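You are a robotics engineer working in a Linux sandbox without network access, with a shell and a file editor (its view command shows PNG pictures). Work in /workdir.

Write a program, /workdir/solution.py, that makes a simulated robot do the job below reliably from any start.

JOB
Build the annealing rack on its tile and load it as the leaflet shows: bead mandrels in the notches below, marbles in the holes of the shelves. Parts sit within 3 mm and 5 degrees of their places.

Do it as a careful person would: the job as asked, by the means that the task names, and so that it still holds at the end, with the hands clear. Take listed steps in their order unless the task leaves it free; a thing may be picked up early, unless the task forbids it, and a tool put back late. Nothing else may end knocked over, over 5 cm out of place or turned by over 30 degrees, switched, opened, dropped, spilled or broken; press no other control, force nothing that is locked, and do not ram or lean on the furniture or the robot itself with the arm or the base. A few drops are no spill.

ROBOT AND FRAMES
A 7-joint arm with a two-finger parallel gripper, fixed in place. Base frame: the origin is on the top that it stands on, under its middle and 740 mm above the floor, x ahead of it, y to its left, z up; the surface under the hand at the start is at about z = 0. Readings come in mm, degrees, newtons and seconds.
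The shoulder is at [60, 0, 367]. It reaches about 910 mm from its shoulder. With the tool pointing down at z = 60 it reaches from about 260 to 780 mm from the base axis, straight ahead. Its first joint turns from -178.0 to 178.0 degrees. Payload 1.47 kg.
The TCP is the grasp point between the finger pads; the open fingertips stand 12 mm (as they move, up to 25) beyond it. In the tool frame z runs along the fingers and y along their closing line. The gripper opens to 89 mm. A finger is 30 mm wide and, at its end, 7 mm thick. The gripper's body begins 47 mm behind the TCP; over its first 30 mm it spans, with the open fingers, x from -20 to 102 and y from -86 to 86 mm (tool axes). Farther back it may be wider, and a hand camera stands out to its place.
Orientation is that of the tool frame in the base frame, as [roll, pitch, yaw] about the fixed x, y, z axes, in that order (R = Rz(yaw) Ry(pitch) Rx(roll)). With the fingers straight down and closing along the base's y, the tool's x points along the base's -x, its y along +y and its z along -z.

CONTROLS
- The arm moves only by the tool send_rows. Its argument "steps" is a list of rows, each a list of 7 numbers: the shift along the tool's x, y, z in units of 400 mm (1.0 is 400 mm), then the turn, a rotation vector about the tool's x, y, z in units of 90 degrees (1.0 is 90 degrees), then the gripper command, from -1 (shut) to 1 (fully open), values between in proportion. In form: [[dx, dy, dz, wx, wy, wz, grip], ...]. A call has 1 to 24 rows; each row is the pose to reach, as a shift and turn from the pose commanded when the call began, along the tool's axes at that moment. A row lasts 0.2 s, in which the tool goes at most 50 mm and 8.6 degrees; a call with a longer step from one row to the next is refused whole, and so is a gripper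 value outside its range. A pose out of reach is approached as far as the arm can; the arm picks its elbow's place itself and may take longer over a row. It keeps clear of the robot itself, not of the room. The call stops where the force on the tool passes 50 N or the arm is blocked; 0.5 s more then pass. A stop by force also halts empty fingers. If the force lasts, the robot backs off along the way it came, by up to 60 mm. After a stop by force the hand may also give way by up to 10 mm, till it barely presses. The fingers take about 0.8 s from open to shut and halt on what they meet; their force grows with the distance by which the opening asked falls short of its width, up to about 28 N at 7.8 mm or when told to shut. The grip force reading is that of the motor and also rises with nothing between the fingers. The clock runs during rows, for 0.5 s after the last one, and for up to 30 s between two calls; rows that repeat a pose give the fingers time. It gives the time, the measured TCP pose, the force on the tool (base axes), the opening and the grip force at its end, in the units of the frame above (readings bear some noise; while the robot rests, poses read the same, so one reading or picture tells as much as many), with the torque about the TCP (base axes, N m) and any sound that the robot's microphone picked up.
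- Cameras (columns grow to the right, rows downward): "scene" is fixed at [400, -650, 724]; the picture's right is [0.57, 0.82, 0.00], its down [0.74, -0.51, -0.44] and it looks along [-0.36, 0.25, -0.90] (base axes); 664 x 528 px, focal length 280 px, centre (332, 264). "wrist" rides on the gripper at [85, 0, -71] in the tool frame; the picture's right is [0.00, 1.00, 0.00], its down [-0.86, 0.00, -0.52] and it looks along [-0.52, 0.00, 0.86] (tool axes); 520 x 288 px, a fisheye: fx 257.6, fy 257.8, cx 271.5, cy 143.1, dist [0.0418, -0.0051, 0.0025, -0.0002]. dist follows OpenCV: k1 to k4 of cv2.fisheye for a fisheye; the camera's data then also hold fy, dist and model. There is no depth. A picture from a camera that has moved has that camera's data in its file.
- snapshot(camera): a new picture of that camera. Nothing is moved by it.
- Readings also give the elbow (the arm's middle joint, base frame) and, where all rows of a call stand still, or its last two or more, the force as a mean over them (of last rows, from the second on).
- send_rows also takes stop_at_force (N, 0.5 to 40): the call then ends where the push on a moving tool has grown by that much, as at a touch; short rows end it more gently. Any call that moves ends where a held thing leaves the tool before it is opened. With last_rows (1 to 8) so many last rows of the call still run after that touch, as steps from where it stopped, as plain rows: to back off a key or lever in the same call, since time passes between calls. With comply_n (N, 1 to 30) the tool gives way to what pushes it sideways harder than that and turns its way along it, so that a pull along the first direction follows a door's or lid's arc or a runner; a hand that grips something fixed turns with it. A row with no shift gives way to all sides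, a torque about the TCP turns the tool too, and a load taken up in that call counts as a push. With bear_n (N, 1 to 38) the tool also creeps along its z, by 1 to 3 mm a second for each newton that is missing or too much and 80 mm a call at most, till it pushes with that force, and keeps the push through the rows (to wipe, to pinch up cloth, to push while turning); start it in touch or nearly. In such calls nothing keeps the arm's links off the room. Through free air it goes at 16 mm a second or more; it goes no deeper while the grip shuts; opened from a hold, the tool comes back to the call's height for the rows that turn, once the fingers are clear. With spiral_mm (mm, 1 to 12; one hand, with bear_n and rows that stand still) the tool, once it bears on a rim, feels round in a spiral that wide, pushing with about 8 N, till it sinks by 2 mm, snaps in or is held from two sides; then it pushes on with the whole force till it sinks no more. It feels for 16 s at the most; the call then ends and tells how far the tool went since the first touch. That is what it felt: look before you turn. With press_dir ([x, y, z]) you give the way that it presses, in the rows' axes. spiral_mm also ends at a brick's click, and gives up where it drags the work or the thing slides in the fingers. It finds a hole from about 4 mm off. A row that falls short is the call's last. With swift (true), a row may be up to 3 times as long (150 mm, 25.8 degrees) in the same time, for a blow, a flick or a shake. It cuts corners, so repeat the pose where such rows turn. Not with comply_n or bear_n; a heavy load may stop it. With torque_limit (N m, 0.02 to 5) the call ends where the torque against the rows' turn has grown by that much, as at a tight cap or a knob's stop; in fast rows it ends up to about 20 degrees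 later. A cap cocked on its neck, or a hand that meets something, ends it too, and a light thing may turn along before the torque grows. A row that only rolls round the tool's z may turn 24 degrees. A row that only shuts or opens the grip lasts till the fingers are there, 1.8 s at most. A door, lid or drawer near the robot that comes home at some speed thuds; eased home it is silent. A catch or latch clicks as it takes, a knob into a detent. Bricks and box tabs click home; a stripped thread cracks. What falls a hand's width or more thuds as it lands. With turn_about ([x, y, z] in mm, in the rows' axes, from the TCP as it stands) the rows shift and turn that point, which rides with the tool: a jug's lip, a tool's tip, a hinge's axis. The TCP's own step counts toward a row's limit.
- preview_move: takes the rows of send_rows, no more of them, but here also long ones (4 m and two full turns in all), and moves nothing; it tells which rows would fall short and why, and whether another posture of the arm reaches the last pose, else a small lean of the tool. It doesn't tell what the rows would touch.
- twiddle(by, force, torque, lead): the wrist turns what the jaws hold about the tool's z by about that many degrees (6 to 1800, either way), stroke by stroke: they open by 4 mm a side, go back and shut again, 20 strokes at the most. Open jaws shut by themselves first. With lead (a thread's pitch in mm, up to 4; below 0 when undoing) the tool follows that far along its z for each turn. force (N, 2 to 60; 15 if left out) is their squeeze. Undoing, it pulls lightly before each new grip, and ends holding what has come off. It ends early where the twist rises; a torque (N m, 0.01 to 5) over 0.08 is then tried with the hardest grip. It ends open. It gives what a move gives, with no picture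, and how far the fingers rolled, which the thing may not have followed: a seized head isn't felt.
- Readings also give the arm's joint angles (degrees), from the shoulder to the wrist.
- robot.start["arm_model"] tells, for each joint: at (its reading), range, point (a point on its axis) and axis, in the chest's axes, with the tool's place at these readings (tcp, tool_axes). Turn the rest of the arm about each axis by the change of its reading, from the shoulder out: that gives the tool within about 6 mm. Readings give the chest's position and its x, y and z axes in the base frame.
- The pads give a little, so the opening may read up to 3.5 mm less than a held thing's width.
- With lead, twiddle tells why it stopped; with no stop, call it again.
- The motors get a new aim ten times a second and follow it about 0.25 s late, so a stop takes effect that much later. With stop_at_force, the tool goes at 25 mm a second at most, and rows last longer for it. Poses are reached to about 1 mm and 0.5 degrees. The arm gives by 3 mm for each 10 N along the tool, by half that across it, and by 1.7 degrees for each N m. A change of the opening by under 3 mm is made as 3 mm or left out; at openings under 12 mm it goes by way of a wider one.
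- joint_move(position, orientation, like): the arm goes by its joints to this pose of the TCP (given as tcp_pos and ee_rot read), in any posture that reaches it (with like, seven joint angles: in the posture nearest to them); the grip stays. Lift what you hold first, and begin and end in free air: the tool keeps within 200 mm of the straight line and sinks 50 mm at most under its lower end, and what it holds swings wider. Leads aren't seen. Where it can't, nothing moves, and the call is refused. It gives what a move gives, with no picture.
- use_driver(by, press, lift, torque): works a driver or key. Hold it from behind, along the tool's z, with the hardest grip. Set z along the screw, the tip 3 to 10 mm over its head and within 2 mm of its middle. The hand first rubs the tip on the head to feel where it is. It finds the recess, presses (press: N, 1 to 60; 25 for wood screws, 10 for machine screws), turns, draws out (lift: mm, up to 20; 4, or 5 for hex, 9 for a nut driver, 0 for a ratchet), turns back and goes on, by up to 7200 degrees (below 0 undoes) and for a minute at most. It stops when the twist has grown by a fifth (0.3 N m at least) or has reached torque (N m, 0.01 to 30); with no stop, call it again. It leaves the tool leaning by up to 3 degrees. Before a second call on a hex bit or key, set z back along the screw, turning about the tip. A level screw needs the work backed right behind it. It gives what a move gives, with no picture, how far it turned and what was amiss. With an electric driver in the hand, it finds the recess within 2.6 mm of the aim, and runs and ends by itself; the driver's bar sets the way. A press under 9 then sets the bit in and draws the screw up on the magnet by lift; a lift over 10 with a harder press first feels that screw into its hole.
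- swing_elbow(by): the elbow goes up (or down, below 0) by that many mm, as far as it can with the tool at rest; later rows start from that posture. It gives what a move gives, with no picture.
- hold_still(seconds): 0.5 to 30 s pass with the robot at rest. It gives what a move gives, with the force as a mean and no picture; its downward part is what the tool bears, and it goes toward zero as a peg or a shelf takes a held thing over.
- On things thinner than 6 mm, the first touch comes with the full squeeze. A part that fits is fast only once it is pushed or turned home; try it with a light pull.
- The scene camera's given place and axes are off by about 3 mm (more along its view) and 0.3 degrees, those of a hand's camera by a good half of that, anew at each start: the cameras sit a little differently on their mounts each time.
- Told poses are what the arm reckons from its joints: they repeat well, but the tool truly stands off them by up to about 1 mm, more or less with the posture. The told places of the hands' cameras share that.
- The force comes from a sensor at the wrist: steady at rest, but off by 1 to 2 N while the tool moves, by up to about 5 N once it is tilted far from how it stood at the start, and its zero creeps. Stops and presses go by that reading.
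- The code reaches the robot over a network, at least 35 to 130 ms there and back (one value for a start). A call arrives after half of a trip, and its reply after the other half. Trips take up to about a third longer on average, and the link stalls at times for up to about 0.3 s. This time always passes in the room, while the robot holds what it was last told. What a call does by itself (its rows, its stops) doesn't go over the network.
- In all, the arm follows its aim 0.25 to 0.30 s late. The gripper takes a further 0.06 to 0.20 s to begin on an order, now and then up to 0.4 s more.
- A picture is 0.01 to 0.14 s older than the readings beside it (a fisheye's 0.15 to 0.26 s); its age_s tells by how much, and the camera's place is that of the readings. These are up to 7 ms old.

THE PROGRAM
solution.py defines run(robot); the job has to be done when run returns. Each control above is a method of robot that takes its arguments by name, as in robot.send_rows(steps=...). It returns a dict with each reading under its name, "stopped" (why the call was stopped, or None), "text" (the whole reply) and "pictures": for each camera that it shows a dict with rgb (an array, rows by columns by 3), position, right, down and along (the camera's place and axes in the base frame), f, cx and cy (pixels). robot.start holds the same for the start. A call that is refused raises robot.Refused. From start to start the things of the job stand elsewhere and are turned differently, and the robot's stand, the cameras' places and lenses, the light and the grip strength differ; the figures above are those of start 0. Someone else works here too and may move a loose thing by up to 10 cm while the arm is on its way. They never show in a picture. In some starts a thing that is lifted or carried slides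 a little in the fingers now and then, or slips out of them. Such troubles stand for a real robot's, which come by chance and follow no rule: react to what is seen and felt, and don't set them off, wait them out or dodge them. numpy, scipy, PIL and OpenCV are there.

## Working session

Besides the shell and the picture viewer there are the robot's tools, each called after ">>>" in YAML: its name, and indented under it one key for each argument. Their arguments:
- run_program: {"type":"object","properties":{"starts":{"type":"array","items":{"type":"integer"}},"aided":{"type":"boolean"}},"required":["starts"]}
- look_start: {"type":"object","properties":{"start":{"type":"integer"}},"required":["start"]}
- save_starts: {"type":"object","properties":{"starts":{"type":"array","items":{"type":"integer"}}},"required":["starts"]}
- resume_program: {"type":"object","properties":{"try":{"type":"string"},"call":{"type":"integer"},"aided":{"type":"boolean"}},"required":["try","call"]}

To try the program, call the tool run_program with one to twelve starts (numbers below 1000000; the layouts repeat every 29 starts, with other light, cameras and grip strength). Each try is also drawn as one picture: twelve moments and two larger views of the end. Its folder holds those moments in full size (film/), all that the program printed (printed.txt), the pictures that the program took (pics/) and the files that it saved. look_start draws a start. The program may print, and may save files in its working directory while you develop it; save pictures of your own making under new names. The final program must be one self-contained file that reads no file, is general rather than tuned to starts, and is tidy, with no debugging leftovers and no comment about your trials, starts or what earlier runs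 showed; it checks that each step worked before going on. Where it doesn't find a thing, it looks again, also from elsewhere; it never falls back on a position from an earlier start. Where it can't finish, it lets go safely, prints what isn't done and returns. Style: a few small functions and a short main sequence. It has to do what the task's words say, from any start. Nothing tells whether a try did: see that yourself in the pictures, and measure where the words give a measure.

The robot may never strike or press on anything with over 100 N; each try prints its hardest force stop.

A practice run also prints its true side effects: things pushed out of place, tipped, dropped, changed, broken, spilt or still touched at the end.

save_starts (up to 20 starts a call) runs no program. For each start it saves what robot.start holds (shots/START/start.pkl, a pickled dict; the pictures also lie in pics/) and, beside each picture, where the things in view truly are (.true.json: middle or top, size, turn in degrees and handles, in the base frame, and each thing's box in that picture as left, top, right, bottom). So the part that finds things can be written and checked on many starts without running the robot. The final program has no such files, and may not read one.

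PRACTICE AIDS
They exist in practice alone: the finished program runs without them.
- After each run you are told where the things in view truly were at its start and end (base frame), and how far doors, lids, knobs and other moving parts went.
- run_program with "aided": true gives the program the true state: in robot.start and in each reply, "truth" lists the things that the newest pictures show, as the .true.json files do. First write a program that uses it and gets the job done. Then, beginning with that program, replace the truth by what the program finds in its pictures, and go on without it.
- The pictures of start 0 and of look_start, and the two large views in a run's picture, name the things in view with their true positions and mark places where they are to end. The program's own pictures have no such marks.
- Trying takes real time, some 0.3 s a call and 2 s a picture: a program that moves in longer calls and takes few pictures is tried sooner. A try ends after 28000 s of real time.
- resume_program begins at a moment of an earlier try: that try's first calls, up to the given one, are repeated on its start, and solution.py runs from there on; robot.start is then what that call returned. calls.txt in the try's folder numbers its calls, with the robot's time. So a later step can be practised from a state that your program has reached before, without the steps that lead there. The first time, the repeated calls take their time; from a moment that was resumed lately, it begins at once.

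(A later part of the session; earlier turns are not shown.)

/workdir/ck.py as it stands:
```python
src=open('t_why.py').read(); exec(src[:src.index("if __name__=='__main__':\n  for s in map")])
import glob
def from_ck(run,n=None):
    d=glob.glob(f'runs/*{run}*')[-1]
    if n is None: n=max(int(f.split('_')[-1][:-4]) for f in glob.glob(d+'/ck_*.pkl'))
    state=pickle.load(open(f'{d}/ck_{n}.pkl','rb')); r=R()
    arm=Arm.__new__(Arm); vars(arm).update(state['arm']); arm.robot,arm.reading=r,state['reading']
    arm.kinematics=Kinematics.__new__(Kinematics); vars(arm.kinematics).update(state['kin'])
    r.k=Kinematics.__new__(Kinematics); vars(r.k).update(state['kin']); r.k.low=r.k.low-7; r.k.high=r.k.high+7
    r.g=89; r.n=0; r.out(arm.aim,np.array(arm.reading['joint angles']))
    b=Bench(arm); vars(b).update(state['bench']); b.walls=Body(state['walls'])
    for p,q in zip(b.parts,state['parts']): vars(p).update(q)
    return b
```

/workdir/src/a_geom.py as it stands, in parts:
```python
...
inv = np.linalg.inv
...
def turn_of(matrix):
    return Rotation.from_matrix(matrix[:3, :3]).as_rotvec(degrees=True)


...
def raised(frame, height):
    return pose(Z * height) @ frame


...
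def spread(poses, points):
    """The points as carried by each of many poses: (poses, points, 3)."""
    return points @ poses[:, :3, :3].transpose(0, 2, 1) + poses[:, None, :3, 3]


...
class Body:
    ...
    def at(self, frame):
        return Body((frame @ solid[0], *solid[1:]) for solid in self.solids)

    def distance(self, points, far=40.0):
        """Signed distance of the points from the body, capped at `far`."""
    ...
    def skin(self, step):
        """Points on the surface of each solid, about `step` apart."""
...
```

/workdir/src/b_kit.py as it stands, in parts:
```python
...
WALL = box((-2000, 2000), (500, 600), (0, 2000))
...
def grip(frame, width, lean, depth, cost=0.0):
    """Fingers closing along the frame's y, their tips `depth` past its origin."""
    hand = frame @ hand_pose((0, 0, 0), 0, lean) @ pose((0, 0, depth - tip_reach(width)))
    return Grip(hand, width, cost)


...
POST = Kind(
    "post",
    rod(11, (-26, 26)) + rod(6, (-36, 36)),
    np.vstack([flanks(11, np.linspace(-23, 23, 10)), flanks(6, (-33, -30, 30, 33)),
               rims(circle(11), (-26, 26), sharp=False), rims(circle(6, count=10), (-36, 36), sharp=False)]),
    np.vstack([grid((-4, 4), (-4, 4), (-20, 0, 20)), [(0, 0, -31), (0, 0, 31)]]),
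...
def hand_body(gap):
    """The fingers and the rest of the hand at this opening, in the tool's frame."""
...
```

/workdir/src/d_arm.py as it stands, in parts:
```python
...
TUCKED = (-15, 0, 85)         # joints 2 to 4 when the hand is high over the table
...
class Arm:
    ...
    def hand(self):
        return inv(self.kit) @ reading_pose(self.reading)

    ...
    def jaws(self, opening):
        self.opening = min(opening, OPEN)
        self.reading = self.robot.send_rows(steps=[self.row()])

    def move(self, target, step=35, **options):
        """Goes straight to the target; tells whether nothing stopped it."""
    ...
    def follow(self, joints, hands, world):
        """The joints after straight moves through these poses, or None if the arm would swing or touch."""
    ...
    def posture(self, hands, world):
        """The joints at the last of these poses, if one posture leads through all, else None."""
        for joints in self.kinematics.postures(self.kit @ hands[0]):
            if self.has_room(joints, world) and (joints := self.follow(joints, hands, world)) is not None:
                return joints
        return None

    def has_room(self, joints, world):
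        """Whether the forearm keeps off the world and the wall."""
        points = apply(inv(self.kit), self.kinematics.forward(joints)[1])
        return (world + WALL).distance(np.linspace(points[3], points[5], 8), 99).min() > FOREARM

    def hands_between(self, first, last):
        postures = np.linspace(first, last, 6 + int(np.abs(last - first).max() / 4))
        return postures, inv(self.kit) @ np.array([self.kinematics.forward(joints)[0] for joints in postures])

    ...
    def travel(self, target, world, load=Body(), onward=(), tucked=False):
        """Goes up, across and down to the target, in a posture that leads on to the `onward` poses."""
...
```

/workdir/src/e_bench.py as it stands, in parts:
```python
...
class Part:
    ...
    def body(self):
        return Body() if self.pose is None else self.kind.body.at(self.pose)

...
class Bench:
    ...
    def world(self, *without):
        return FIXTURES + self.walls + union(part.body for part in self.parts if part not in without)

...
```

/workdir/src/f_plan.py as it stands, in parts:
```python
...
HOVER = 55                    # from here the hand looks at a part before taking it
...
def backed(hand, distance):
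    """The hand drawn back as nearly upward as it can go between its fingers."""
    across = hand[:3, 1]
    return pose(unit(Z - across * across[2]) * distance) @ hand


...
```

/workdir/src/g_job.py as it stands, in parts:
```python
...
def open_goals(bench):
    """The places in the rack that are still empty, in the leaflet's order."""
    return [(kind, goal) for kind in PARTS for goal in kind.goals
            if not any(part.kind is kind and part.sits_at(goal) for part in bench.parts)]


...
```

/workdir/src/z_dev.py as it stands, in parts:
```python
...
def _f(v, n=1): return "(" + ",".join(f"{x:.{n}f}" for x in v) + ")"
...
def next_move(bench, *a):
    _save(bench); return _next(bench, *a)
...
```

```bash
cd /workdir; cat t_why.py; cat t_plan.py; cat sv.py; cat t_sv.py
```

```text
src=open('t_plan.py').read(); exec(src[:src.index('for s in [int')])
def why(b,p,frames,n=12,sel=lambda g:True):
    o=b.world(p); out=[]
    for g in p.kind.grips:
        if not sel(g): continue
        H=np.array(frames)@g.hand; c=awkwardness(b.arm,H)
        for h,ci in zip(H,c):
            if ci<99: out.append((ci+g.cost,g,h))
    k=0; seen=set()
    for c,g,h in sorted(out,key=lambda r:r[0]):
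        key=_f(h[:3,3])+_h(h)
        if key in seen: continue
        seen.add(key)
        cl=clearances(h,min(g.width+6,89),o)
        if min(cl)<-4: continue
        q=next(b.arm.kinematics.postures(b.arm.kit@h),None)
        print('   c%.1f w%d'%(c,g.width),_f(h[:3,3]),_h(h),_f(cl,1),None if q is None else _f(q),b.arm.posture([h],o) is not None,b.arm.posture([backed(h,d) for d in (0,60,130)],o) is not None)
        k+=1
        if k>=n: break
def stuck(s):
    b=bench_of(s)
    for i in range(30):
        if not open_goals(b): return b,None
        try: m=next_move(b,*open_goals(b)[0])
        except Trouble as e: return b,open_goals(b)[0]
        m.part.pose=tidied(m.part.kind,m.target)
if __name__=='__main__':
  for s in map(int,sys.argv[2:]):
    b,g=stuck(s)
    if g is None: print('S',s,'ok'); continue
    print('S',s,'base',_f(inv(b.arm.kit)[:3,3]),g[0].name, 'leaflet',_f(b.walls.solids[0][0]@np.r_[0,-145,75,1]),_f(turn_of(b.walls.solids[0][0])))
    for p in b.parts:
        if p.kind is g[0] and not p.placed:
            print('  ',_f(p.pose[:3,3]),_f(p.pose[:3,2],2),'wall %.1f'%b.walls.distance(apply(p.pose,p.kind.body.skin(4))).min(), 'covered',in_the_way(p.kind,p.pose,union(o.body for o in b.parts if o is not p)))
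            why(b,p,p.pose@np.array(p.kind.symmetries),int(sys.argv[1]))
exec(open('ds.py').read())
for f in ('e_bench','f_plan','g_job'): exec(open(f'src/{f}.py').read())
def _f(v, n=0): return "(" + ",".join(f"{x:.{n}f}" for x in v) + ")"
def _h(T): return "hd%.0f ln%.0f ro%.0f" % (np.degrees(np.arctan2(T[1, 0], T[0, 0])), np.degrees(np.arcsin(T[2, 0])), np.degrees(np.arcsin(T[2, 1])))
import os
class R:
    """kinematic stand-in for the robot"""
    class Refused(Exception): pass
    def out(self,T,q): 
        self.T,self.q=T,q; return {'tcp_pos':T[:3,3],'ee_rot':Rotation.from_matrix(T[:3,:3]).as_euler('xyz',degrees=True),'joint angles':q,'finger_gap':self.g,'stopped':None,'text':''}
    def joint_move(self,position,orientation,like): self.n+=1; return self.out(reading_pose({'tcp_pos':position,'ee_rot':orientation}),np.array(like))
    def send_rows(self,steps,**k):
        q=self.q; self.g=(steps[-1][6]+1)*44.5
        for s in steps:
            T=self.T@pose(np.array(s[:3])*400,np.array(s[3:6])*90); q2=self.k.solve(T,q)
            if q2 is None: print('      row out of reach',_f(q))
            else: q=q2
        return self.out(T,q)
def bench_of(s):
    r=R(); r.start=pickle.load(open(f'shots/{s}/start.pkl','rb')); arm=Arm(r); b=Bench(arm); r.k=Kinematics(r.start); r.k.low=r.k.low-7; r.k.high=r.k.high+7; r.g=89; r.n=0; r.out(arm.aim,np.array(r.start['joint angles']))
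    arm.kit,b.walls,ps=pickle.load(open(f'v/b{s}.pkl','rb'))
    for p,q in zip(b.parts,ps): p.pose=tidied(p.kind,q)
    arm.move(raised(arm.hand, max(0, 400 - arm.hand[2, 3])))
    return b
def act(b,m):
    arm=b.arm; o=b.world(m.part); h=m.source@m.grip.hand; held=inv(m.grip.hand); t=m.target@m.grip.hand
    arm.travel(backed(h,HOVER),b.world(),onward=[h]); arm.jaws(m.grip.width); arm.move(h,10); m.q=arm.reading['joint angles']; arm.move(raised(h,25),10)
    arm.travel(raised(t,m.part.kind.sink+18),o,m.part.kind.body.at(held),[t]); arm.move(t,10); m.part.pose=tidied(m.part.kind,m.target); m.part.staged=True; arm.move(backed(t,HOVER),10); arm.jaws(89)
for s in [int(a) for a in sys.argv[1:] if __name__=='__main__']:
    b=bench_of(s); print('S',s)
    for i in range(24):
        if not open_goals(b): break
        t=time.time()
        try: m=next_move(b,*open_goals(b)[0])
        except Trouble as e: print('  !!',e); break
        if m is None: print('  !! none'); break
        t=time.time()-t; n=b.arm.robot.n; note=''
        try: act(b,m)
        except Trouble as e: note='!! '+str(e); b.failed+=[f@m.grip.hand for f in (m.source,m.target)]
        if b.arm.robot.n>n+2: note+=' legs%d'%(b.arm.robot.n-n)
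        if m.cost>8 or note or not m.part.placed or t>3: print('  ',m.part.kind.name,_f(m.source[:3,3]),_f(m.target[:3,3]),m.grip.width,'c%.1f'%m.cost,_h(m.source@m.grip.hand),'|',_h(m.target@m.grip.hand),'%.0fs'%t,_f(m.q) if hasattr(m,'q') and (abs(m.q[4])>70 or abs(m.q[2])>25 or m.q[3]>160) else '',note)
# sv.py run shot... : pictures with the fits drawn
exec(open('ds.py').read())
import glob
from pl import sheet
def shots_of(run): return pickle.load(open(glob.glob(f'runs/*{run}*')[-1]+'/shots.pkl','rb'))
def view_of(e):
    p,h,g=e['shot']; K=inv(e['kit']); return View(p,K@camera_pose(p)@e['mount'],sum(hand_body(g),Body()).at(K@h),e['white'])
KN={k.name:k for k in PARTS}
if __name__=='__main__':
    S=shots_of(sys.argv[1]); ims=[]; sc=2 if len(sys.argv)<=4 else 1.5 if len(sys.argv)<=8 else 1
    for i in sys.argv[2:]:
        e=S[int(i)]; v=view_of(e)
        im=draw(v,[(TILE_OUTLINE if n=='tile' else KN[n].outline,f,(0,255,255) if n=='tile' else (255,0,0)) for n,f,g in e['fits']],sc); cv2.putText(im,i,(5,20),0,.6,(255,255,0),2); ims.append(im)
    sheet(ims,1045 if sc==2 else 1580,'v/a.png')
# t_sv.py run... : replay the first survey; true and false scores
exec(open('ck.py').read()); src=open('sv.py').read(); exec(src[src.index('import glob'):src.index('if __name__')])
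import tab
def replay(run):
    d=glob.glob(f'runs/*{run}')[-1]; s=int(d.split('start')[-1])%29
    r=R(); r.start=pickle.load(open(f'shots/{s}/start.pkl','rb')); arm=Arm(r); b=Bench(arm)
    if '007' in d:
        L=load(s); shots=[(e['cam'],e['tool'],e['gap']) for e in L if e['tag']=='survey']; arm.kit=L[0]['K']
    else:
        S=pickle.load(open(d+'/shots.pkl','rb')); k=S[2]['kit']; shots=[e['shot'] for e in S[2:12] if np.allclose(e['kit'],k)]; arm.kit=k
    assert b.calibrate(shots)
    lf,sh=leaflet_in([arm.view(x) for x in shots]); b.walls=LEAFLET.body.at(lf)+ROBOT_STAND.at(inv(arm.kit))
    T=[(t['name'],apply(inv(arm.kit),t['centre']),t) for t in tab.things(s)]
    return b,b.views(shots),T,sh
if __name__=='__main__':
  for run in sys.argv[1:]:
    b,V,T,sh=replay(run); t=time.time(); b.take_stock(V); line=f'{run} lf{sh:.2f} w{_f(100*b.arm.white)} {time.time()-t:.0f}s'
    for kind in PARTS:
        tr=[c for n,c,t in T if kind.name==[k for k in ('rest','mandrel','post','shelf','marble','') if k in n][0]]
        line+=' | '+kind.name[:4]
        for p in b.parts:
            if p.kind is kind:
                if p.pose is None: line+=' LOST'; continue
                o=b.world(p); f,e=fit(kind.outline,kind.body,p.pose,V,o,(1,1,1,1,1,1)); c=colour_seen(kind,f,V,o); err=min(np.linalg.norm(p.pose[:3,3]-c_) for c_ in tr)
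                if kind in(POST,SHELF) or e*c<.6 or err>1.8: line+=' %d/%d'%(100*e,100*c)+('!%.0f'%err if err>1.8 else '')
        if kind in (POST,SHELF):
            L0=LIKELY; LIKELY=0.05; keep=[p.pose for p in b.parts]
            for p in b.parts:
                if p.kind is kind: p.pose=None
            fs=[f for f in b.search(kind,V,kind.homes+kind.goals) if not overlaps(kind,f,union(q.kind.body.at(k) for q,k in zip(b.parts,keep) if k is not None))][:1]
            for f in fs: o=b.world(); line+=' false %d/%d'%(100*fit(kind.outline,kind.body,f,V,o,(1,)*6)[1],100*colour_seen(kind,f,V,o))+_f(f[:3,3])
            for p,k in zip(b.parts,keep): p.pose=k
            LIKELY=L0
    print(line,flush=True)
```

```bash
cd /workdir && d=runs/020_start55; sed -n '250,265p' $d/calls.txt | cut -c1-400; cat $d/printed.txt | head -30; ls $d/film; ls $d/pics | head -5; ls $d/pics | wc -l
```

```text
250 406.6 s send_rows
251 407.8 s send_rows
252 409.4 s send_rows
253 410.5 s send_rows
254 412.0 s joint_move
255 414.9 s send_rows
256 415.9 s hold_still
257 416.0 s snapshot
258 417.6 s send_rows
259 419.9 s send_rows
260 420.7 s send_rows
261 421.5 s send_rows
262 422.4 s send_rows
263 423.2 s send_rows
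264 424.1 s send_rows
265 424.9 s send_rows
Setback: stopped on the way
Setback: no mandrel is in sight
Setback: no mandrel is in sight
Setback: no mandrel is in sight
Setback: no mandrel is in sight
Setback: no mandrel is in sight
Setback: no mandrel is in sight
Setback: no mandrel is in sight
Setback: no mandrel is in sight
Setback: no mandrel is in sight
Setback: no mandrel is in sight
Setback: no mandrel is in sight
Setback: no mandrel is in sight
Setback: no mandrel is in sight
Setback: no mandrel is in sight
Setback: no mandrel is in sight
Not in place: mandrel, mandrel, mandrel, post, shelf, shelf, marble, marble, marble, marble
00_0s.png
01_79s.png
02_114s.png
03_181s.png
04_254s.png
05_393s.png
06_574s.png
07_833s.png
08_982s.png
09_1212s.png
10_1419s.png
11_1608s.png
000_scene.json
000_scene.png
000_wrist.json
000_wrist.png
003_scene.json
548
```

```bash
cd /workdir && d=runs/020_start55; sed -n '288,312p' $d/calls.txt | cut -c1-200; cat ds.py | head -40
```

```text
288 456.2 s joint_move
289 457.3 s hold_still
290 457.4 s snapshot
291 463.2 s joint_move
292 464.8 s send_rows
293 465.9 s hold_still
294 465.9 s snapshot
295 467.3 s send_rows
296 468.7 s send_rows
297 473.0 s send_rows
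298 474.7 s send_rows
299 476.4 s send_rows
300 477.7 s send_rows
301 479.5 s joint_move
302 481.1 s send_rows
303 483.6 s joint_move
304 486.8 s send_rows
305 488.1 s send_rows
306 492.1 s send_rows
307 493.6 s send_rows
308 496.4 s send_rows
309 497.7 s send_rows
310 498.6 s send_rows
311 502.4 s joint_move
312 503.5 s hold_still
for f in ('a_geom','b_kit','c_vision','d_arm'): exec(open(f'src/{f}.py').read())
import pickle,time,sys
from PIL import Image
STARTS=(0,3,5,9,11,13,14,18,23,24)
def load(s): return pickle.load(open(f'runs/007_start{s}/log.pkl','rb'))
def mkview(e,K,C=np.eye(4),white=(0,0,0)):
    return View(e['cam'],inv(K)@camera_pose(e['cam'])@C,hand_body(e['gap'])[0].at(inv(K)@e['tool']),white)
def draw(view,items,sc=2):
    im=cv2.resize(view.picture['rgb'],None,fx=sc,fy=sc,interpolation=cv2.INTER_CUBIC); im=(255*(im/255.)**.75).astype(np.uint8)
    for outline,frame,col in items:
        p,f=(a[0] for a in contour(outline,apply(inv(frame),view.eye)[None]))
        for u in view.project(apply(frame,p[f])): 
            if np.abs(u).max()<2000: cv2.circle(im,tuple(np.rint((u+.5)*sc-.5).astype(int)),1 if sc>1 else 0,col,-1)
    return im
HOME=union(k.body.at(h) for k in (SHELF,MARBLE,MANDREL,REST) for h in k.homes)
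def prepared(s,tags=('survey',)):
    L=load(s); K=L[0]['K']
    V=[mkview(e,K) for e in L if e['tag']=='survey']; c0=V[0].camera
    F,sh2=fit(KIT_OUTLINE,FIXTURES,pose(),V,HOME,(5,5,.05,.02,.02,1,2,2,4,.3,.3,.3),(8,6,4,2.5,1.5,1.5))
    C=inv(c0)@V[0].camera; K=K@F
    pts=grid(np.linspace(-70,70,8),(-20,0,20),[30.])
    white=np.median(np.vstack([v.tones[i][v.clear[i]>0] for v in V for i in [v.index(v.project(pts))]]),0)
    T=[]
    for e in L:
        for t in e['truth']:
            if not any(u['name']==t['name'] and np.linalg.norm(np.subtract(u['centre'],t['centre']))<3 for u in T): T.append(dict(t,at=apply(inv(L[0]['K']),t['centre'])))
    return [mkview(e,K,C,white) for e in L if e['tag'] in tags],T
```

View /workdir/runs/020_start55/film/06_574s.png

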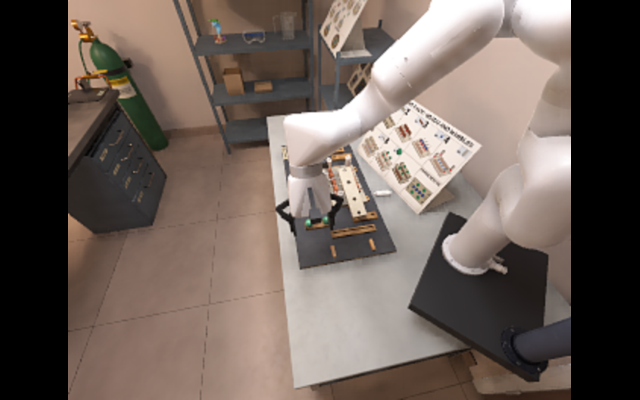

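```bash
cd /workdir && for d in runs/01[6-9]* runs/020*; do s=$(grep -h Setback $d/printed.txt | sort | uniq -c | sed 's/Setback://' | tr '\n' ';' | cut -c1-250); [ -n "$s" ] && echo "$d $s"; done; grep -nE "^(MOVE|STOCK|  !!)" runs/020_start42/log.txt | cut -c1-220 | head -70
```

```text
runs/016_start0       4  it found no way there; nothing moved;     10  the post is not well in the fingers;      2  the post is not where it was;
runs/016_start16      16  no post can be taken;
runs/016_start25       1  no post is in sight;      3  no rest can be taken;     12  no rest is in sight;
runs/016_start6      16  no shelf can be taken;
runs/017_start11       4  it found no way there; nothing moved;      2  stopped on the way up;
runs/017_start12       1  the rest is not well in the fingers;
runs/017_start3       2  the post is not where it was;      1  the rest is not well in the fingers;      2  there is no clear way;
runs/018_start0       1  it found no way there; nothing moved;      1  the post is not well in the fingers;
runs/018_start14       1  the post is not where it was;
runs/018_start28       1  the rest is not well in the fingers;
runs/019_start33       1  the post is not where it was;
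runs/019_start36       4  no rest can be taken;
runs/019_start38       4  no rest can be taken;
runs/019_start44       1  the post did not stay where it was put;      1  the post is not well in the fingers;
runs/020_start32       1  it found no way there; nothing moved;
runs/020_start40       1  stopped on the way up;
runs/020_start41       1  the rest is not well in the fingers;
runs/020_start42       5  it found no way there; nothing moved;      4  there is no clear way;
runs/020_start55      15  no mandrel is in sight;      1  stopped on the way;
17:STOCK re(-258,-194,32)t90 re(216,-20,35)t90 ma(-70,-130,33) ma(-70,-180,33) ma(70,-130,33) ma(70,-180,33) po(253,146,11)t90 po(-79,-92,50)t0 po(150,112,36)t0 po(87,145,11)t90 sh(-278,-40,32) sh(278,-40,32) ma(-166,-10
19:MOVE rest (216,-20,35) -> (0,40,37) w 12 cost 2.2 (216.2,-24.9,62.3)hd-90 ln-15 (-4.9,40.0,64.3)hd180 ln-15 cpu 42
53:MOVE rest (-258,-194,32) -> (0,-40,37) w 12 cost 3.7 (-221.9,-213.0,59.3)hd153 ln15 (40.9,-40.0,64.3)hd180 ln15 cpu 43
82:MOVE mandrel (70,-130,33) -> (-54,0,46) w 20 cost 0.5 (70.0,-130.0,49.8)hd180 ln-0 (-54.0,-0.0,62.8)hd-90 ln-0 cpu 44
112:MOVE mandrel (70,-180,33) -> (-18,0,46) w 20 cost 1.4 (70.1,-179.9,49.8)hd180 ln-0 (-18.0,-0.0,62.8)hd-90 ln-0 cpu 45
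141:MOVE mandrel (-70,-180,33) -> (18,0,46) w 20 cost 1.8 (-69.7,-180.1,49.8)hd-180 ln-0 (18.0,-0.0,62.8)hd-90 ln-0 cpu 46
170:MOVE mandrel (-70,-130,33) -> (54,0,46) w 20 cost 9.6 (-70.1,-138.3,47.5)hd-180 ln-0 (54.0,-0.0,62.8)hd-90 ln-0 cpu 47
199:MOVE post (-79,-92,50) -> (-91,40,56) w 22 cost 0.3 (-79.1,-92.1,76.3)hd-150 ln-0 (-91.0,40.0,82.3)hd180 ln0 cpu 48
226:MOVE post (150,112,36) -> (91,40,56) w 22 cost 1.8 (146.2,111.0,61.8)hd-165 ln-15 (87.3,40.0,81.8)hd180 ln-15 cpu 50
253:MOVE post (253,146,11) -> (400,-170,10) w 22 cost 12.8 (245.8,130.1,34.5)hd-90 ln-14 (398.4,-186.4,34.8)hd-96 ln-15 cpu 59
263:  !! travel there is no clear way
264:  !! travel there is no clear way
265:  !! put there is no clear way
293:STOCK re* re* ma* ma* ma* ma* po(252,147,11)t90 po* po* po(87,145,11)t90 sh(-278,-40,32) sh(278,-40,32) ma(-166,-105,37) ma(-166,-165,37) ma(166,-105,37) ma(166,-165,37)
295:MOVE post (252,147,11) -> (380,-110,10) w 22 cost 13.3 (244.9,122.8,34.5)hd-88 ln-14 (375.8,-134.2,34.8)hd-100 ln-15 cpu 106
305:  !! travel there is no clear way
306:  !! travel there is no clear way
307:  !! put there is no clear way
335:STOCK re* re* ma* ma* ma* ma* po(252,147,11)t90 po* po* po(87,145,11)t90 sh(-278,-40,32) sh(278,-40,32) ma(-166,-105,37) ma(-166,-165,37) ma(166,-105,37) ma(166,-165,37)
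337:MOVE post (252,147,11) -> (400,-170,10) w 22 cost 15.5 (244.3,123.0,34.5)hd91 ln14 (391.4,-192.9,34.8)hd69 ln15 cpu 151
349:  !! travel it found no way there; nothing moved
350:  !! travel it found no way there; nothing moved
351:  !! put it found no way there; nothing moved
382:STOCK re* re* ma* ma* ma* ma* po(252,147,11)t90 po* po* po(87,145,11)t90 sh(-278,-40,32) sh(278,-40,32) ma(-166,-105,37) ma(-166,-165,37) ma(166,-105,37) ma(167,-165,37)
384:MOVE post (252,147,11) -> (440,-110,10) w 22 cost 16.9 (244.9,131.3,34.5)hd91 ln14 (435.7,-126.0,34.8)hd75 ln15 cpu 196
396:  !! travel it found no way there; nothing moved
397:  !! travel it found no way there; nothing moved
398:  !! put it found no way there; nothing moved
429:STOCK re* re* ma* ma* ma* ma* po(252,147,11)t90 po* po* po(87,145,11)t90 sh(-278,-40,32) sh(278,-40,32) ma(-166,-105,37) ma(-166,-165,37) ma(166,-105,37) ma(167,-165,37)
431:MOVE post (252,147,11) -> (440,-110,10) w 22 cost 17.3 (244.0,123.0,34.5)hd-90 ln-14 (440.0,-134.5,34.8)hd-90 ln-15 cpu 244
441:  !! travel there is no clear way
442:  !! travel there is no clear way
443:  !! put there is no clear way
472:STOCK re* re* ma* ma* ma* ma* po(252,147,11)t90 po* po* po(87,145,11)t90 sh(-278,-40,32) sh(278,-40,32) ma(-166,-105,37) ma(-166,-165,37) ma(165,-105,37) ma(166,-165,37)
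474:MOVE post (252,147,11) -> (400,-170,10) w 22 cost 18.9 (243.9,130.3,35.0)hd96 ln34 (393.9,-186.3,35.3)hd69 ln35 cpu 298
485:  !! travel it found no way there; nothing moved
486:  !! travel it found no way there; nothing moved
487:  !! put it found no way there; nothing moved
519:STOCK re* re* ma* ma* ma* ma* po(251,147,11)t90 po* po* po(87,145,11)t90 sh(-278,-40,32) sh(278,-40,32) ma(-166,-105,37) ma(-166,-165,37) ma(166,-105,37) ma(166,-165,37)
521:MOVE post (251,147,11) -> (400,-170,10) w 22 cost 20.0 (248.8,118.6,31.3)hd86 ln35 (390.0,-196.4,30.8)hd69 ln35 cpu 357
531:  !! travel there is no clear way
532:  !! travel there is no clear way
533:  !! put there is no clear way
561:STOCK re* re* ma* ma* ma* ma* po(251,147,11)t90 po* po* po(87,145,11)t90 sh(-278,-40,32) sh(278,-40,32) ma(-166,-105,37) ma(-166,-165,37) ma(166,-105,37) ma(167,-165,37)
563:MOVE post (251,147,11) -> (380,-110,10) w 22 cost 19.4 (243.2,122.4,34.5)hd92 ln14 (369.7,-132.2,34.8)hd65 ln15 cpu 419
574:  !! travel it found no way there; nothing moved
575:  !! travel it found no way there; nothing moved
576:  !! put it found no way there; nothing moved
607:STOCK re* re* ma* ma* ma* ma* po(251,146,11)t90 po* po* po(87,145,11)t90 sh(-278,-40,32) sh(278,-40,32) ma(-166,-105,37) ma(-166,-165,37) ma(166,-105,37) ma(167,-165,37)
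609:MOVE post (251,146,11) -> (440,-110,10) w 22 cost 20.4 (242.7,118.6,35.0)hd97 ln34 (432.9,-136.4,35.3)hd75 ln35 cpu 482
620:  !! travel it found no way there; nothing moved
621:  !! travel it found no way there; nothing moved
622:  !! put it found no way there; nothing moved
653:STOCK re* re* ma* ma* ma* ma* po(251,146,11)t90 po* po* po(87,145,11)t90 sh(-278,-40,32) sh(278,-40,32) ma(-166,-105,37) ma(-166,-165,37) ma(166,-105,37) ma(167,-165,37)
655:MOVE post (251,146,11) -> (440,-110,10) w 22 cost 21.2 (243.2,122.2,34.5)hd-89 ln-14 (446.3,-133.7,34.8)hd-75 ln-15 cpu 539
683:MOVE post (435,-112,11) -> (380,-110,36) w 22 cost 17.2 (441.3,-131.6,31.3)hd-73 ln-35 (398.4,-118.5,56.2)hd155 ln55 cpu 541
712:MOVE post (381,-110,36) -> (-91,-40,56) w 22 cost 1.4 (381.1,-110.1,62.3)hd-115 ln-0 (-91.0,-40.0,82.3)hd180 ln0 cpu 542
747:MOVE post (87,145,11) -> (400,-170,10) w 22 cost 8.2 (86.5,155.2,32.8)hd-86 ln0 (403.5,-160.6,32.2)hd-111 ln0 cpu 549
775:MOVE post (399,-171,11) -> (380,-90,36) w 22 cost 17.2 (390.2,-195.2,30.5)hd-111 ln-45 (399.2,-93.5,61.5)hd170 ln45 cpu 553
803:MOVE post (380,-89,36) -> (91,-40,56) w 22 cost 1.6 (379.7,-92.7,61.8)hd-100 ln-15 (87.3,-40.0,81.8)hd180 ln-15 cpu 554
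849:STOCK re* re* ma* ma* ma* ma* po* po* po* po* sh(-278,-40,32) sh(278,-40,32) ma(-166,-105,37) ma(-166,-165,37) ma(166,-105,37) ma(166,-165,37)
851:MOVE shelf (-278,-40,32) -> (0,40,88) w 50 cost 0.9 (-278.0,-40.1,41.9)hd-90 ln-0 (-0.0,40.0,97.9)hd180 ln0 cpu 556
879:MOVE shelf (278,-40,32) -> (0,-40,88) w 50 cost 2.6 (278.0,-43.3,45.0)hd-90 ln-15 (-3.5,-40.0,101.0)hd180 ln-15 cpu 557
907:MOVE marble (-166,-105,37) -> (-36,40,105) w 28 cost 2.2 (-166.0,-104.9,54.0)hd-150 ln0 (-36.0,40.0,122.3)hd-150 ln0 cpu 558
934:MOVE marble (-166,-165,37) -> (36,40,105) w 28 cost 2.2 (-166.1,-165.2,54.0)hd-150 ln0 (36.0,40.0,122.3)hd-150 ln0 cpu 559
961:MOVE marble (166,-165,37) -> (-36,-40,105) w 28 cost 2.2 (166.5,-164.6,54.0)hd-120 ln0 (-36.0,-40.0,122.3)hd-150 ln0 cpu 560
988:MOVE marble (166,-105,37) -> (36,-40,105) w 28 cost 2.2 (166.2,-104.7,54.0)hd-165 ln0 (36.0,-40.0,122.3)hd-150 ln0 cpu 561
1028:STOCK re* re* ma* ma* ma* ma* po* po* po* po* sh* sh* ma* ma* ma* ma*
```

```bash
cd /workdir && grep -n -B14 -A6 "stopped on the way up" runs/020_start40/log.txt | cut -c1-260 | head -50
```

```text
309-    truth post (1.3,-1.8,0.5) seen (0.8,-1.3,0.6) tilt 90
310-CK 264
311-MOVE post (441,-171,11) -> (380,-30,36) w 22 cost 16.5 (438.1,-196.7,30.5)hd-96 ln-45 (398.4,-36.4,61.5)hd161 ln45 cpu 48
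312-    t446 move (440.6,-164.2,150.5)hd-96 ln15 err (-0.2,0.8,-0.2) (0.0,0.0,0.1) F (-0.4,0.4,-0.3) gap 88.7  
313-    t451 move (438.1,-196.7,85.5)hd-96 ln-45 err (-0.2,-0.2,-0.4) (-0.1,-0.1,-0.0) F (-0.1,-0.2,-0.2) gap 88.7  
314-    t451 travel (438.1,-196.7,85.5)hd-96 ln-45 via z85 [41, 53, 2, 83, 1, 90, 3]
315-    shot 37
316-    locate post (441.4,-170.3,10.4) d (0.7,1.0,-0.6) (-1.0,0.0,-0.8) score 0.57 shot 37
317-    jaws 40 39.7 0.0 F (-0.2,-0.2,-0.3)
318-    t456 move (438.4,-195.6,70.5)hd-97 ln-45 err (-0.3,0.4,-0.3) (-0.0,0.0,0.1) F (-0.3,-0.4,0.3) gap 39.7  
319-    t459 move (438.4,-195.6,30.5)hd-97 ln-45 err (-0.0,0.7,-0.4) (-0.0,0.0,0.2) F (-0.4,-0.4,0.0) gap 39.7  
320-    jaws 0 21.7 28.1 F (-0.0,-0.1,0.2)
321-    t462 move (438.4,-195.6,55.5)hd-97 ln-45 err (-0.2,0.2,-0.0) (-0.0,0.0,0.1) F (-0.1,-0.3,-1.1) gap 21.7  
322-    t464 move (438.2,-195.4,175.5)hd-97 ln-45 err (-0.1,-0.2,0.3) (-0.2,-0.0,0.0) F (-0.5,-0.9,-0.1) gap 0.0 STOP4: the held thing left the tool; the commanded pose is now the measured one 
323:  !! travel stopped on the way up
324:  !! put stopped on the way up
325-    jaws 40 40.0 0.0 F (-0.1,-0.5,-0.4)
326-    t468 move (438.1,-195.6,230.8)hd-97 ln-45 err (0.4,0.1,0.2) (0.1,-0.0,-0.0) F (-0.5,-0.4,-0.7) gap 40.0  
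327-    jaws 89 88.7 0.1 F (-0.4,-0.3,-0.3)
328-    t472 travel (482.1,-146.8,149.7)hd-150 ln25 via z150 [58, 4, -1, 148, -52, 30, 118]
329-    shot 38
330-    t479 travel (400.7,-146.8,149.7)hd-30 ln25 via z150 [25, 5, 6, 147, 51, 31, -119]
```

```bash
cd /workdir && for r in 018_start14 019_start33; do echo == $r; grep -nE "^(MOVE|STOCK|  !!)" runs/$r/log.txt | grep -B2 -A3 "not where" | cut -c1-260; grep -B4 "take the post is not where" runs/$r/log.txt | cut -c1-200; done; sed -n '253,275p;337,355p' runs/020_start42/log.txt | cut -c1-200
```

```text
== 018_start14
225:MOVE post (-248,-190,50) -> (91,40,56) w 22 cost 6.6 (-242.2,-186.6,74.4)hd-150 ln30 (97.2,36.4,80.4)hd150 ln30 cpu 42
251:MOVE post (186,135,11) -> (380,-90,36) w 22 cost 18.8 (180.1,115.8,31.3)hd74 ln35 (374.3,-109.5,56.2)hd-106 ln-55 cpu 46
256:  !! take the post is not where it was
281:STOCK re* re* ma* ma* ma* ma* po(177,138,11)t90 po* po(-129,180,11)t90 po* sh(-278,-40,32) sh(278,-40,32) ma(-166,-105,37) ma(-166,-165,37) ma(166,-105,37) ma(166,-165,37)
283:MOVE post (177,138,11) -> (400,-150,36) w 22 cost 18.6 (172.1,118.2,31.3)hd75 ln35 (395.9,-169.9,56.2)hd-102 ln-55 cpu 84
309:MOVE post (400,-150,36) -> (-91,-40,56) w 22 cost 0.2 (399.7,-149.7,62.3)hd-102 ln0 (-91.0,-40.0,82.3)hd180 ln0 cpu 85
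    t357 move (180.1,115.8,86.3)hd74 ln35 err (0.0,-0.4,0.4) (0.1,-0.1,0.1) F (-0.0,0.0,0.3) gap 88.8  
    t357 travel (180.1,115.8,86.3)hd74 ln35 via z86 [-3, 20, -4, 139, -23, 53, 164]
    shot 32
    locate post (183.4,135.8,11.0) d (-2.3,0.5,-0.0) (-0.2,0.1,-1.7) score 0.29 shot 32
  !! take the post is not where it was
== 019_start33
218:MOVE post (169,-49,50) -> (91,40,56) w 22 cost 0.3 (168.9,-49.0,76.3)hd-135 ln0 (91.0,40.0,82.3)hd180 ln0 cpu 37
245:MOVE post (-148,-21,50) -> (-91,-40,56) w 22 cost 0.3 (-147.8,-21.1,76.3)hd-165 ln0 (-91.0,-40.0,82.3)hd180 ln0 cpu 38
249:  !! take the post is not where it was
268:STOCK re* re* ma* ma* ma* ma* po(-194,-216,50)t0 po* po(-148,-21,50)t0 po* sh(-278,-40,32) sh(278,-40,32) ma(-166,-105,37) ma(-166,-165,37) ma(166,-105,37) ma(166,-165,37)
270:MOVE post (-148,-21,50) -> (-91,-40,56) w 22 cost 1.2 (-147.8,-20.9,76.3)hd-150 ln0 (-91.0,-40.0,82.3)hd165 ln0 cpu 63
304:MOVE post (-194,-216,50) -> (91,-40,56) w 22 cost 1.8 (-191.3,-214.1,75.8)hd-150 ln15 (94.7,-40.0,81.8)hd180 ln15 cpu 64
MOVE post (-148,-21,50) -> (-91,-40,56) w 22 cost 0.3 (-147.8,-21.1,76.3)hd-165 ln0 (-91.0,-40.0,82.3)hd180 ln0 cpu 38
    t339 travel (-147.8,-21.1,131.3)hd-165 ln0 via z131 [23, 45, 2, 85, -1, 50, 10]
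    shot 32
    locate post (-148.4,-20.9,50.3) d (-0.6,0.2,0.3) (0.0,-0.9,-0.4) score 0.26 shot 32
  !! take the post is not where it was
MOVE post (253,146,11) -> (400,-170,10) w 22 cost 12.8 (245.8,130.1,34.5)hd-90 ln-14 (398.4,-186.4,34.8)hd-96 ln-15 cpu 59
    t367 move (231.6,131.0,87.6)hd-90 ln-14 err (-0.2,-0.5,-0.2) (0.1,0.3,-0.0) F (-0.0,0.3,0.2) gap 88.8  
    t367 travel (231.6,131.0,87.6)hd-90 ln-14 via z88 [-20, -2, 0, 170, -11, 33, -52]
    shot 32
    locate post (252.5,148.3,10.2) d (-0.7,2.1,-0.8) (-2.1,0.2,1.2) score 0.68 shot 32
    jaws 40 40.0 0.1 F (-0.1,0.1,0.3)
    t371 move (235.3,133.3,72.9)hd-89 ln-12 err (-0.1,0.3,0.5) (0.1,0.1,-0.2) F (0.1,0.1,0.2) gap 40.0  
    t374 move (245.5,132.9,34.2)hd-89 ln-12 err (-0.4,0.3,-0.1) (0.1,0.1,-0.1) F (-0.2,0.2,0.1) gap 40.0  
    jaws 0 21.8 28.4 F (-0.4,0.2,0.1)
    t377 move (245.5,132.9,59.2)hd-89 ln-12 err (0.2,-0.3,-0.1) (0.1,0.1,-0.2) F (-0.5,0.2,-0.2) gap 21.8  
  !! travel there is no clear way
  !! travel there is no clear way
  !! put there is no clear way
    t378 move (245.5,133.1,59.2)hd-89 ln-12 err (-0.1,-0.6,-0.2) (0.1,0.1,-0.1) F (-0.2,0.2,-0.4) gap 21.8  
    t382 move (245.5,133.1,15.2)hd-89 ln-12 err (-0.2,-0.2,18.8) (0.1,0.2,-0.0) F (-0.3,-0.0,0.3) gap 21.8 STOP16 
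    t383 move (245.5,133.1,32.8)hd-89 ln-12 err (-0.0,0.0,1.2) (0.1,0.1,-0.1) F (0.2,0.2,5.1) gap 21.8  
    lowered -0.2 F (0.2,0.2,5.1)
    jaws 40 39.6 0.1 F (-0.0,0.0,0.3)
    t387 move (231.4,133.6,86.0)hd-89 ln-12 err (0.1,0.2,0.0) (0.1,0.1,-0.1) F (0.1,0.4,-0.1) gap 39.6  
    jaws 89 88.8 0.1 F (0.2,0.5,-0.3)
    t390 move (231.5,133.7,205.9)hd-89 ln-12 err (0.2,0.2,0.0) (-0.1,0.2,0.0) F (-0.4,0.2,0.6) gap 88.8  
    t395 move (211.7,171.8,149.7)hd-30 ln25 err (0.2,-0.1,-0.1) (-0.0,-0.0,-0.0) F (-0.6,0.5,0.1) gap 88.8  
    t395 travel (211.7,171.8,149.7)hd-30 ln25 via z150 [-46, -16, -4, 166, 12, 53, -163]
MOVE post (252,147,11) -> (400,-170,10) w 22 cost 15.5 (244.3,123.0,34.5)hd91 ln14 (391.4,-192.9,34.8)hd69 ln15 cpu 151
    t573 move (230.0,123.7,87.6)hd91 ln14 err (-0.3,-0.4,0.3) (0.0,-0.0,0.0) F (0.1,0.2,0.1) gap 88.8  
    t573 travel (230.0,123.7,87.6)hd91 ln14 via z88 [-18, -2, 0, 168, -10, 34, 128]
    shot 50
    locate post (252.0,147.2,10.5) d (0.3,-0.0,-0.5) (1.2,0.2,0.8) score 0.69 shot 50
    jaws 40 40.0 0.2 F (0.1,0.3,0.1)
    t577 move (234.8,122.8,72.2)hd92 ln16 err (-0.4,0.0,-0.2) (0.0,0.1,-0.3) F (0.2,0.6,0.1) gap 40.0  
    t580 move (245.0,122.4,33.5)hd92 ln16 err (-0.7,0.3,-0.3) (0.0,0.1,-0.2) F (0.1,0.4,0.2) gap 40.0  
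    jaws 0 21.8 28.4 F (-0.1,0.5,0.6)
    t583 move (245.0,122.4,58.5)hd92 ln16 err (-0.0,0.5,-0.0) (0.0,0.1,-0.2) F (0.3,0.4,-0.6) gap 21.8  
    t584 move (244.9,122.9,148.5)hd92 ln16 err (-0.1,-0.8,0.9) (-0.1,0.1,0.0) F (-0.1,0.6,0.3) gap 21.8  
    t586 move (244.8,122.1,152.6)hd92 ln16 err (0.1,0.7,-0.1) (0.1,-0.1,-0.0) F (-0.1,0.6,-0.2) gap 21.8  
  !! travel it found no way there; nothing moved
  !! travel it found no way there; nothing moved
  !! put it found no way there; nothing moved
    t590 move (-56.2,-53.2,807.8)hd98 ln-25 err (-0.2,-0.1,-0.6) (0.1,-0.2,0.1) F (-0.4,0.4,-0.1) gap 21.8  
    t596 move (245.0,122.7,68.4)hd92 ln16 err (0.4,0.2,-0.5) (-0.2,0.1,-0.2) F (0.3,0.7,-0.1) gap 21.8  
    t596 travel (245.0,122.7,68.4)hd92 ln16 via z68 [-18, 3, 2, 170, -14, 28, 133]
    t598 move (245.0,122.7,58.4)hd92 ln16 err (-0.1,0.6,-0.4) (-0.2,0.2,-0.2) F (-0.2,0.4,-0.1) gap 21.8  
```

```bash
cd /workdir && export OMP_NUM_THREADS=1 OPENBLAS_NUM_THREADS=1; grep -n "^CK" runs/020_start42/log.txt | tr '\n' ' '; cat > t_a.py <<'E'
exec(open('ck.py').read())
b=from_ck('020_start42',int(sys.argv[1])); arm=b.arm
print('base',_f(inv(arm.kit)[:3,3]), _f(turn_of(inv(arm.kit))))
m=next_move(b,*open_goals(b)[0]); print(_f(m.source[:3,3]),_f(m.target[:3,3]),m.cost)
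o=b.world(m.part); h=m.source@m.grip.hand; held=inv(m.grip.hand); t=m.target@m.grip.hand
arm.travel(backed(h,HOVER),b.world(),onward=[h]); arm.jaws(m.grip.width); arm.move(h,10); arm.move(raised(h,25),10)
print('q',_f(arm.reading['joint angles']))
target=raised(t,28); load=POST.body.at(held)
for tucked in (False,True):
  for lift in (0,20,40,65,90,120,160,220):
    level=min(arm.hand[2,3],target[2,3])+lift
    start,end=(raised(hand,max(0,level-hand[2,3])) for hand in (arm.hand,target))
    way=[arm.follow(np.array(arm.reading['joint angles']),[arm.hand,start],o),arm.posture([t,target,end],o)]
    s=''
    if way[0] is not None and way[1] is not None:
        if tucked: way[1:1]=[np.r_[j[0],TUCKED,j[4:]] for j in way]
        for leg in zip(way,way[1:]):
            P,H=arm.hands_between(*leg); pts=spread(H,sum(hand_body(arm.gap),load).skin(16))
            s+=' | z%.0f d%.0f %s'%(pts[...,2].min(),(o+WALL).distance(pts).min(),all(arm.has_room(j,o) for j in P))
    print(tucked,lift,[None if w is None else _f(w) for w in (way[0],way[-1])],s)
E
python t_a.py 200
```

```text
18:CK 23 52:CK 52 81:CK 76 111:CK 101 140:CK 125 169:CK 149 198:CK 173 225:CK 195 252:CK 217 294:CK 260 336:CK 303 383:CK 354 430:CK 405 473:CK 449 520:CK 500 562:CK 543 608:CK 593 654:CK 643 682:CK 666 711:CK 690 746:CK 720 774:CK 743 802:CK 766 850:CK 814 878:CK 837 906:CK 860 933:CK 882 960:CK 904 987:CK 926 Traceback (most recent call last):
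  File "/workdir/t_a.py", line 2, in <module>
    b=from_ck('020_start42',int(sys.argv[1])); arm=b.arm
  File "<string>", line 6, in from_ck
FileNotFoundError: [Errno 2] No such file or directory: 'runs/020_start42/ck_200.pkl'
```

```bash
cd /workdir && export OMP_NUM_THREADS=1 OPENBLAS_NUM_THREADS=1; python t_a.py 217; python t_a.py 303
```

```text
base (440,238,0) (0,-0,-135)
(253,146,11) (400,-170,10) 12.75650891046253
q (-20,6,1,171,-14,25,-48)
False 0 ['(-20,6,1,171,-14,25,-48)', '(44,25,0,133,2,37,3)']  | z25 d-6 True
False 20 ['(-19,-1,1,172,-11,31,-51)', '(44,22,0,133,2,39,4)']  | z44 d9 True
False 40 ['(-19,-8,1,172,-8,37,-53)', '(44,19,0,134,2,42,4)']  | z64 d15 True
False 65 ['(-18,-16,1,172,-7,45,-54)', '(44,15,0,134,2,46,4)']  | z89 d23 True
False 90 ['(-18,-23,1,171,-5,52,-55)', '(44,12,0,133,2,50,4)']  | z114 d33 True
False 120 ['(-17,-30,1,170,-5,61,-56)', '(44,8,0,132,2,55,4)']  | z144 d40 True
False 160 ['(-17,-37,1,166,-4,72,-57)', '(44,3,0,130,1,62,4)']  | z184 d40 True
False 220 ['(-17,-43,1,159,-4,85,-58)', '(44,-2,0,125,1,72,4)']  | z244 d40 True
True 0 ['(-20,6,1,171,-14,25,-48)', '(44,25,0,133,2,37,3)']  | z25 d4 True | z802 d40 True | z27 d27 True
True 20 ['(-19,-1,1,172,-11,31,-51)', '(44,22,0,133,2,39,4)']  | z45 d10 True | z790 d40 True | z44 d40 True
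True 40 ['(-19,-8,1,172,-8,37,-53)', '(44,19,0,134,2,42,4)']  | z65 d15 True | z775 d40 True | z64 d40 True
True 65 ['(-18,-16,1,172,-7,45,-54)', '(44,15,0,134,2,46,4)']  | z90 d23 True | z756 d40 True | z89 d40 True
True 90 ['(-18,-23,1,171,-5,52,-55)', '(44,12,0,133,2,50,4)']  | z115 d33 True | z735 d40 True | z114 d40 True
True 120 ['(-17,-30,1,170,-5,61,-56)', '(44,8,0,132,2,55,4)']  | z145 d40 True | z703 d40 True | z144 d40 True
True 160 ['(-17,-37,1,166,-4,72,-57)', '(44,3,0,130,1,62,4)']  | z185 d40 True | z662 d40 True | z184 d40 True
True 220 ['(-17,-43,1,159,-4,85,-58)', '(44,-2,0,125,1,72,4)']  | z245 d40 True | z617 d40 True | z244 d40 True
base (440,238,0) (0,-0,-135)
(252,147,11) (400,-170,10) 15.51432302755801
q (-17,6,0,170,-13,25,131)
False 0 ['(-17,6,0,170,-13,25,131)', '(38,26,4,132,5,37,-167)']  | z3 d-7 True
False 20 ['(-17,-1,1,171,-10,31,129)', '(38,23,4,133,5,39,-167)']  | z25 d-6 True
False 40 ['(-17,-7,1,171,-8,37,127)', '(38,20,4,133,5,42,-166)']  | z48 d11 True
False 65 ['(-16,-15,1,171,-6,45,126)', '(38,16,4,133,5,46,-166)']  | z76 d21 True
False 90 ['(-16,-22,1,170,-5,52,125)', '(38,12,4,132,5,50,-166)']  | z104 d31 True
False 120 ['(-15,-29,1,169,-5,61,124)', '(38,9,4,131,5,55,-166)']  | z136 d40 True
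False 160 ['(-15,-36,1,165,-4,71,123)', '(38,4,4,129,5,61,-165)']  | z178 d40 True
False 220 ['(-15,-42,1,158,-4,84,122)', '(38,-1,4,125,5,71,-165)']  | z239 d40 True
True 0 ['(-17,6,0,170,-13,25,131)', '(38,26,4,132,5,37,-167)']  | z25 d-1 True | z774 d40 True | z27 d27 True
True 20 ['(-17,-1,1,171,-10,31,129)', '(38,23,4,133,5,39,-167)']  | z45 d8 True | z768 d40 True | z44 d40 True
True 40 ['(-17,-7,1,171,-8,37,127)', '(38,20,4,133,5,42,-166)']  | z65 d13 True | z761 d40 True | z64 d40 True
True 65 ['(-16,-15,1,171,-6,45,126)', '(38,16,4,133,5,46,-166)']  | z90 d21 True | z752 d40 True | z89 d40 True
True 90 ['(-16,-22,1,170,-5,52,125)', '(38,12,4,132,5,50,-166)']  | z115 d31 True | z734 d40 True | z114 d40 True
True 120 ['(-15,-29,1,169,-5,61,124)', '(38,9,4,131,5,55,-166)']  | z145 d40 True | z701 d40 True | z144 d40 True
True 160 ['(-15,-36,1,165,-4,71,123)', '(38,4,4,129,5,61,-165)']  | z185 d40 True | z659 d40 True | z184 d40 True
True 220 ['(-15,-42,1,158,-4,84,122)', '(38,-1,4,125,5,71,-165)']  | z245 d40 True | z615 d40 True | z244 d40 True
```

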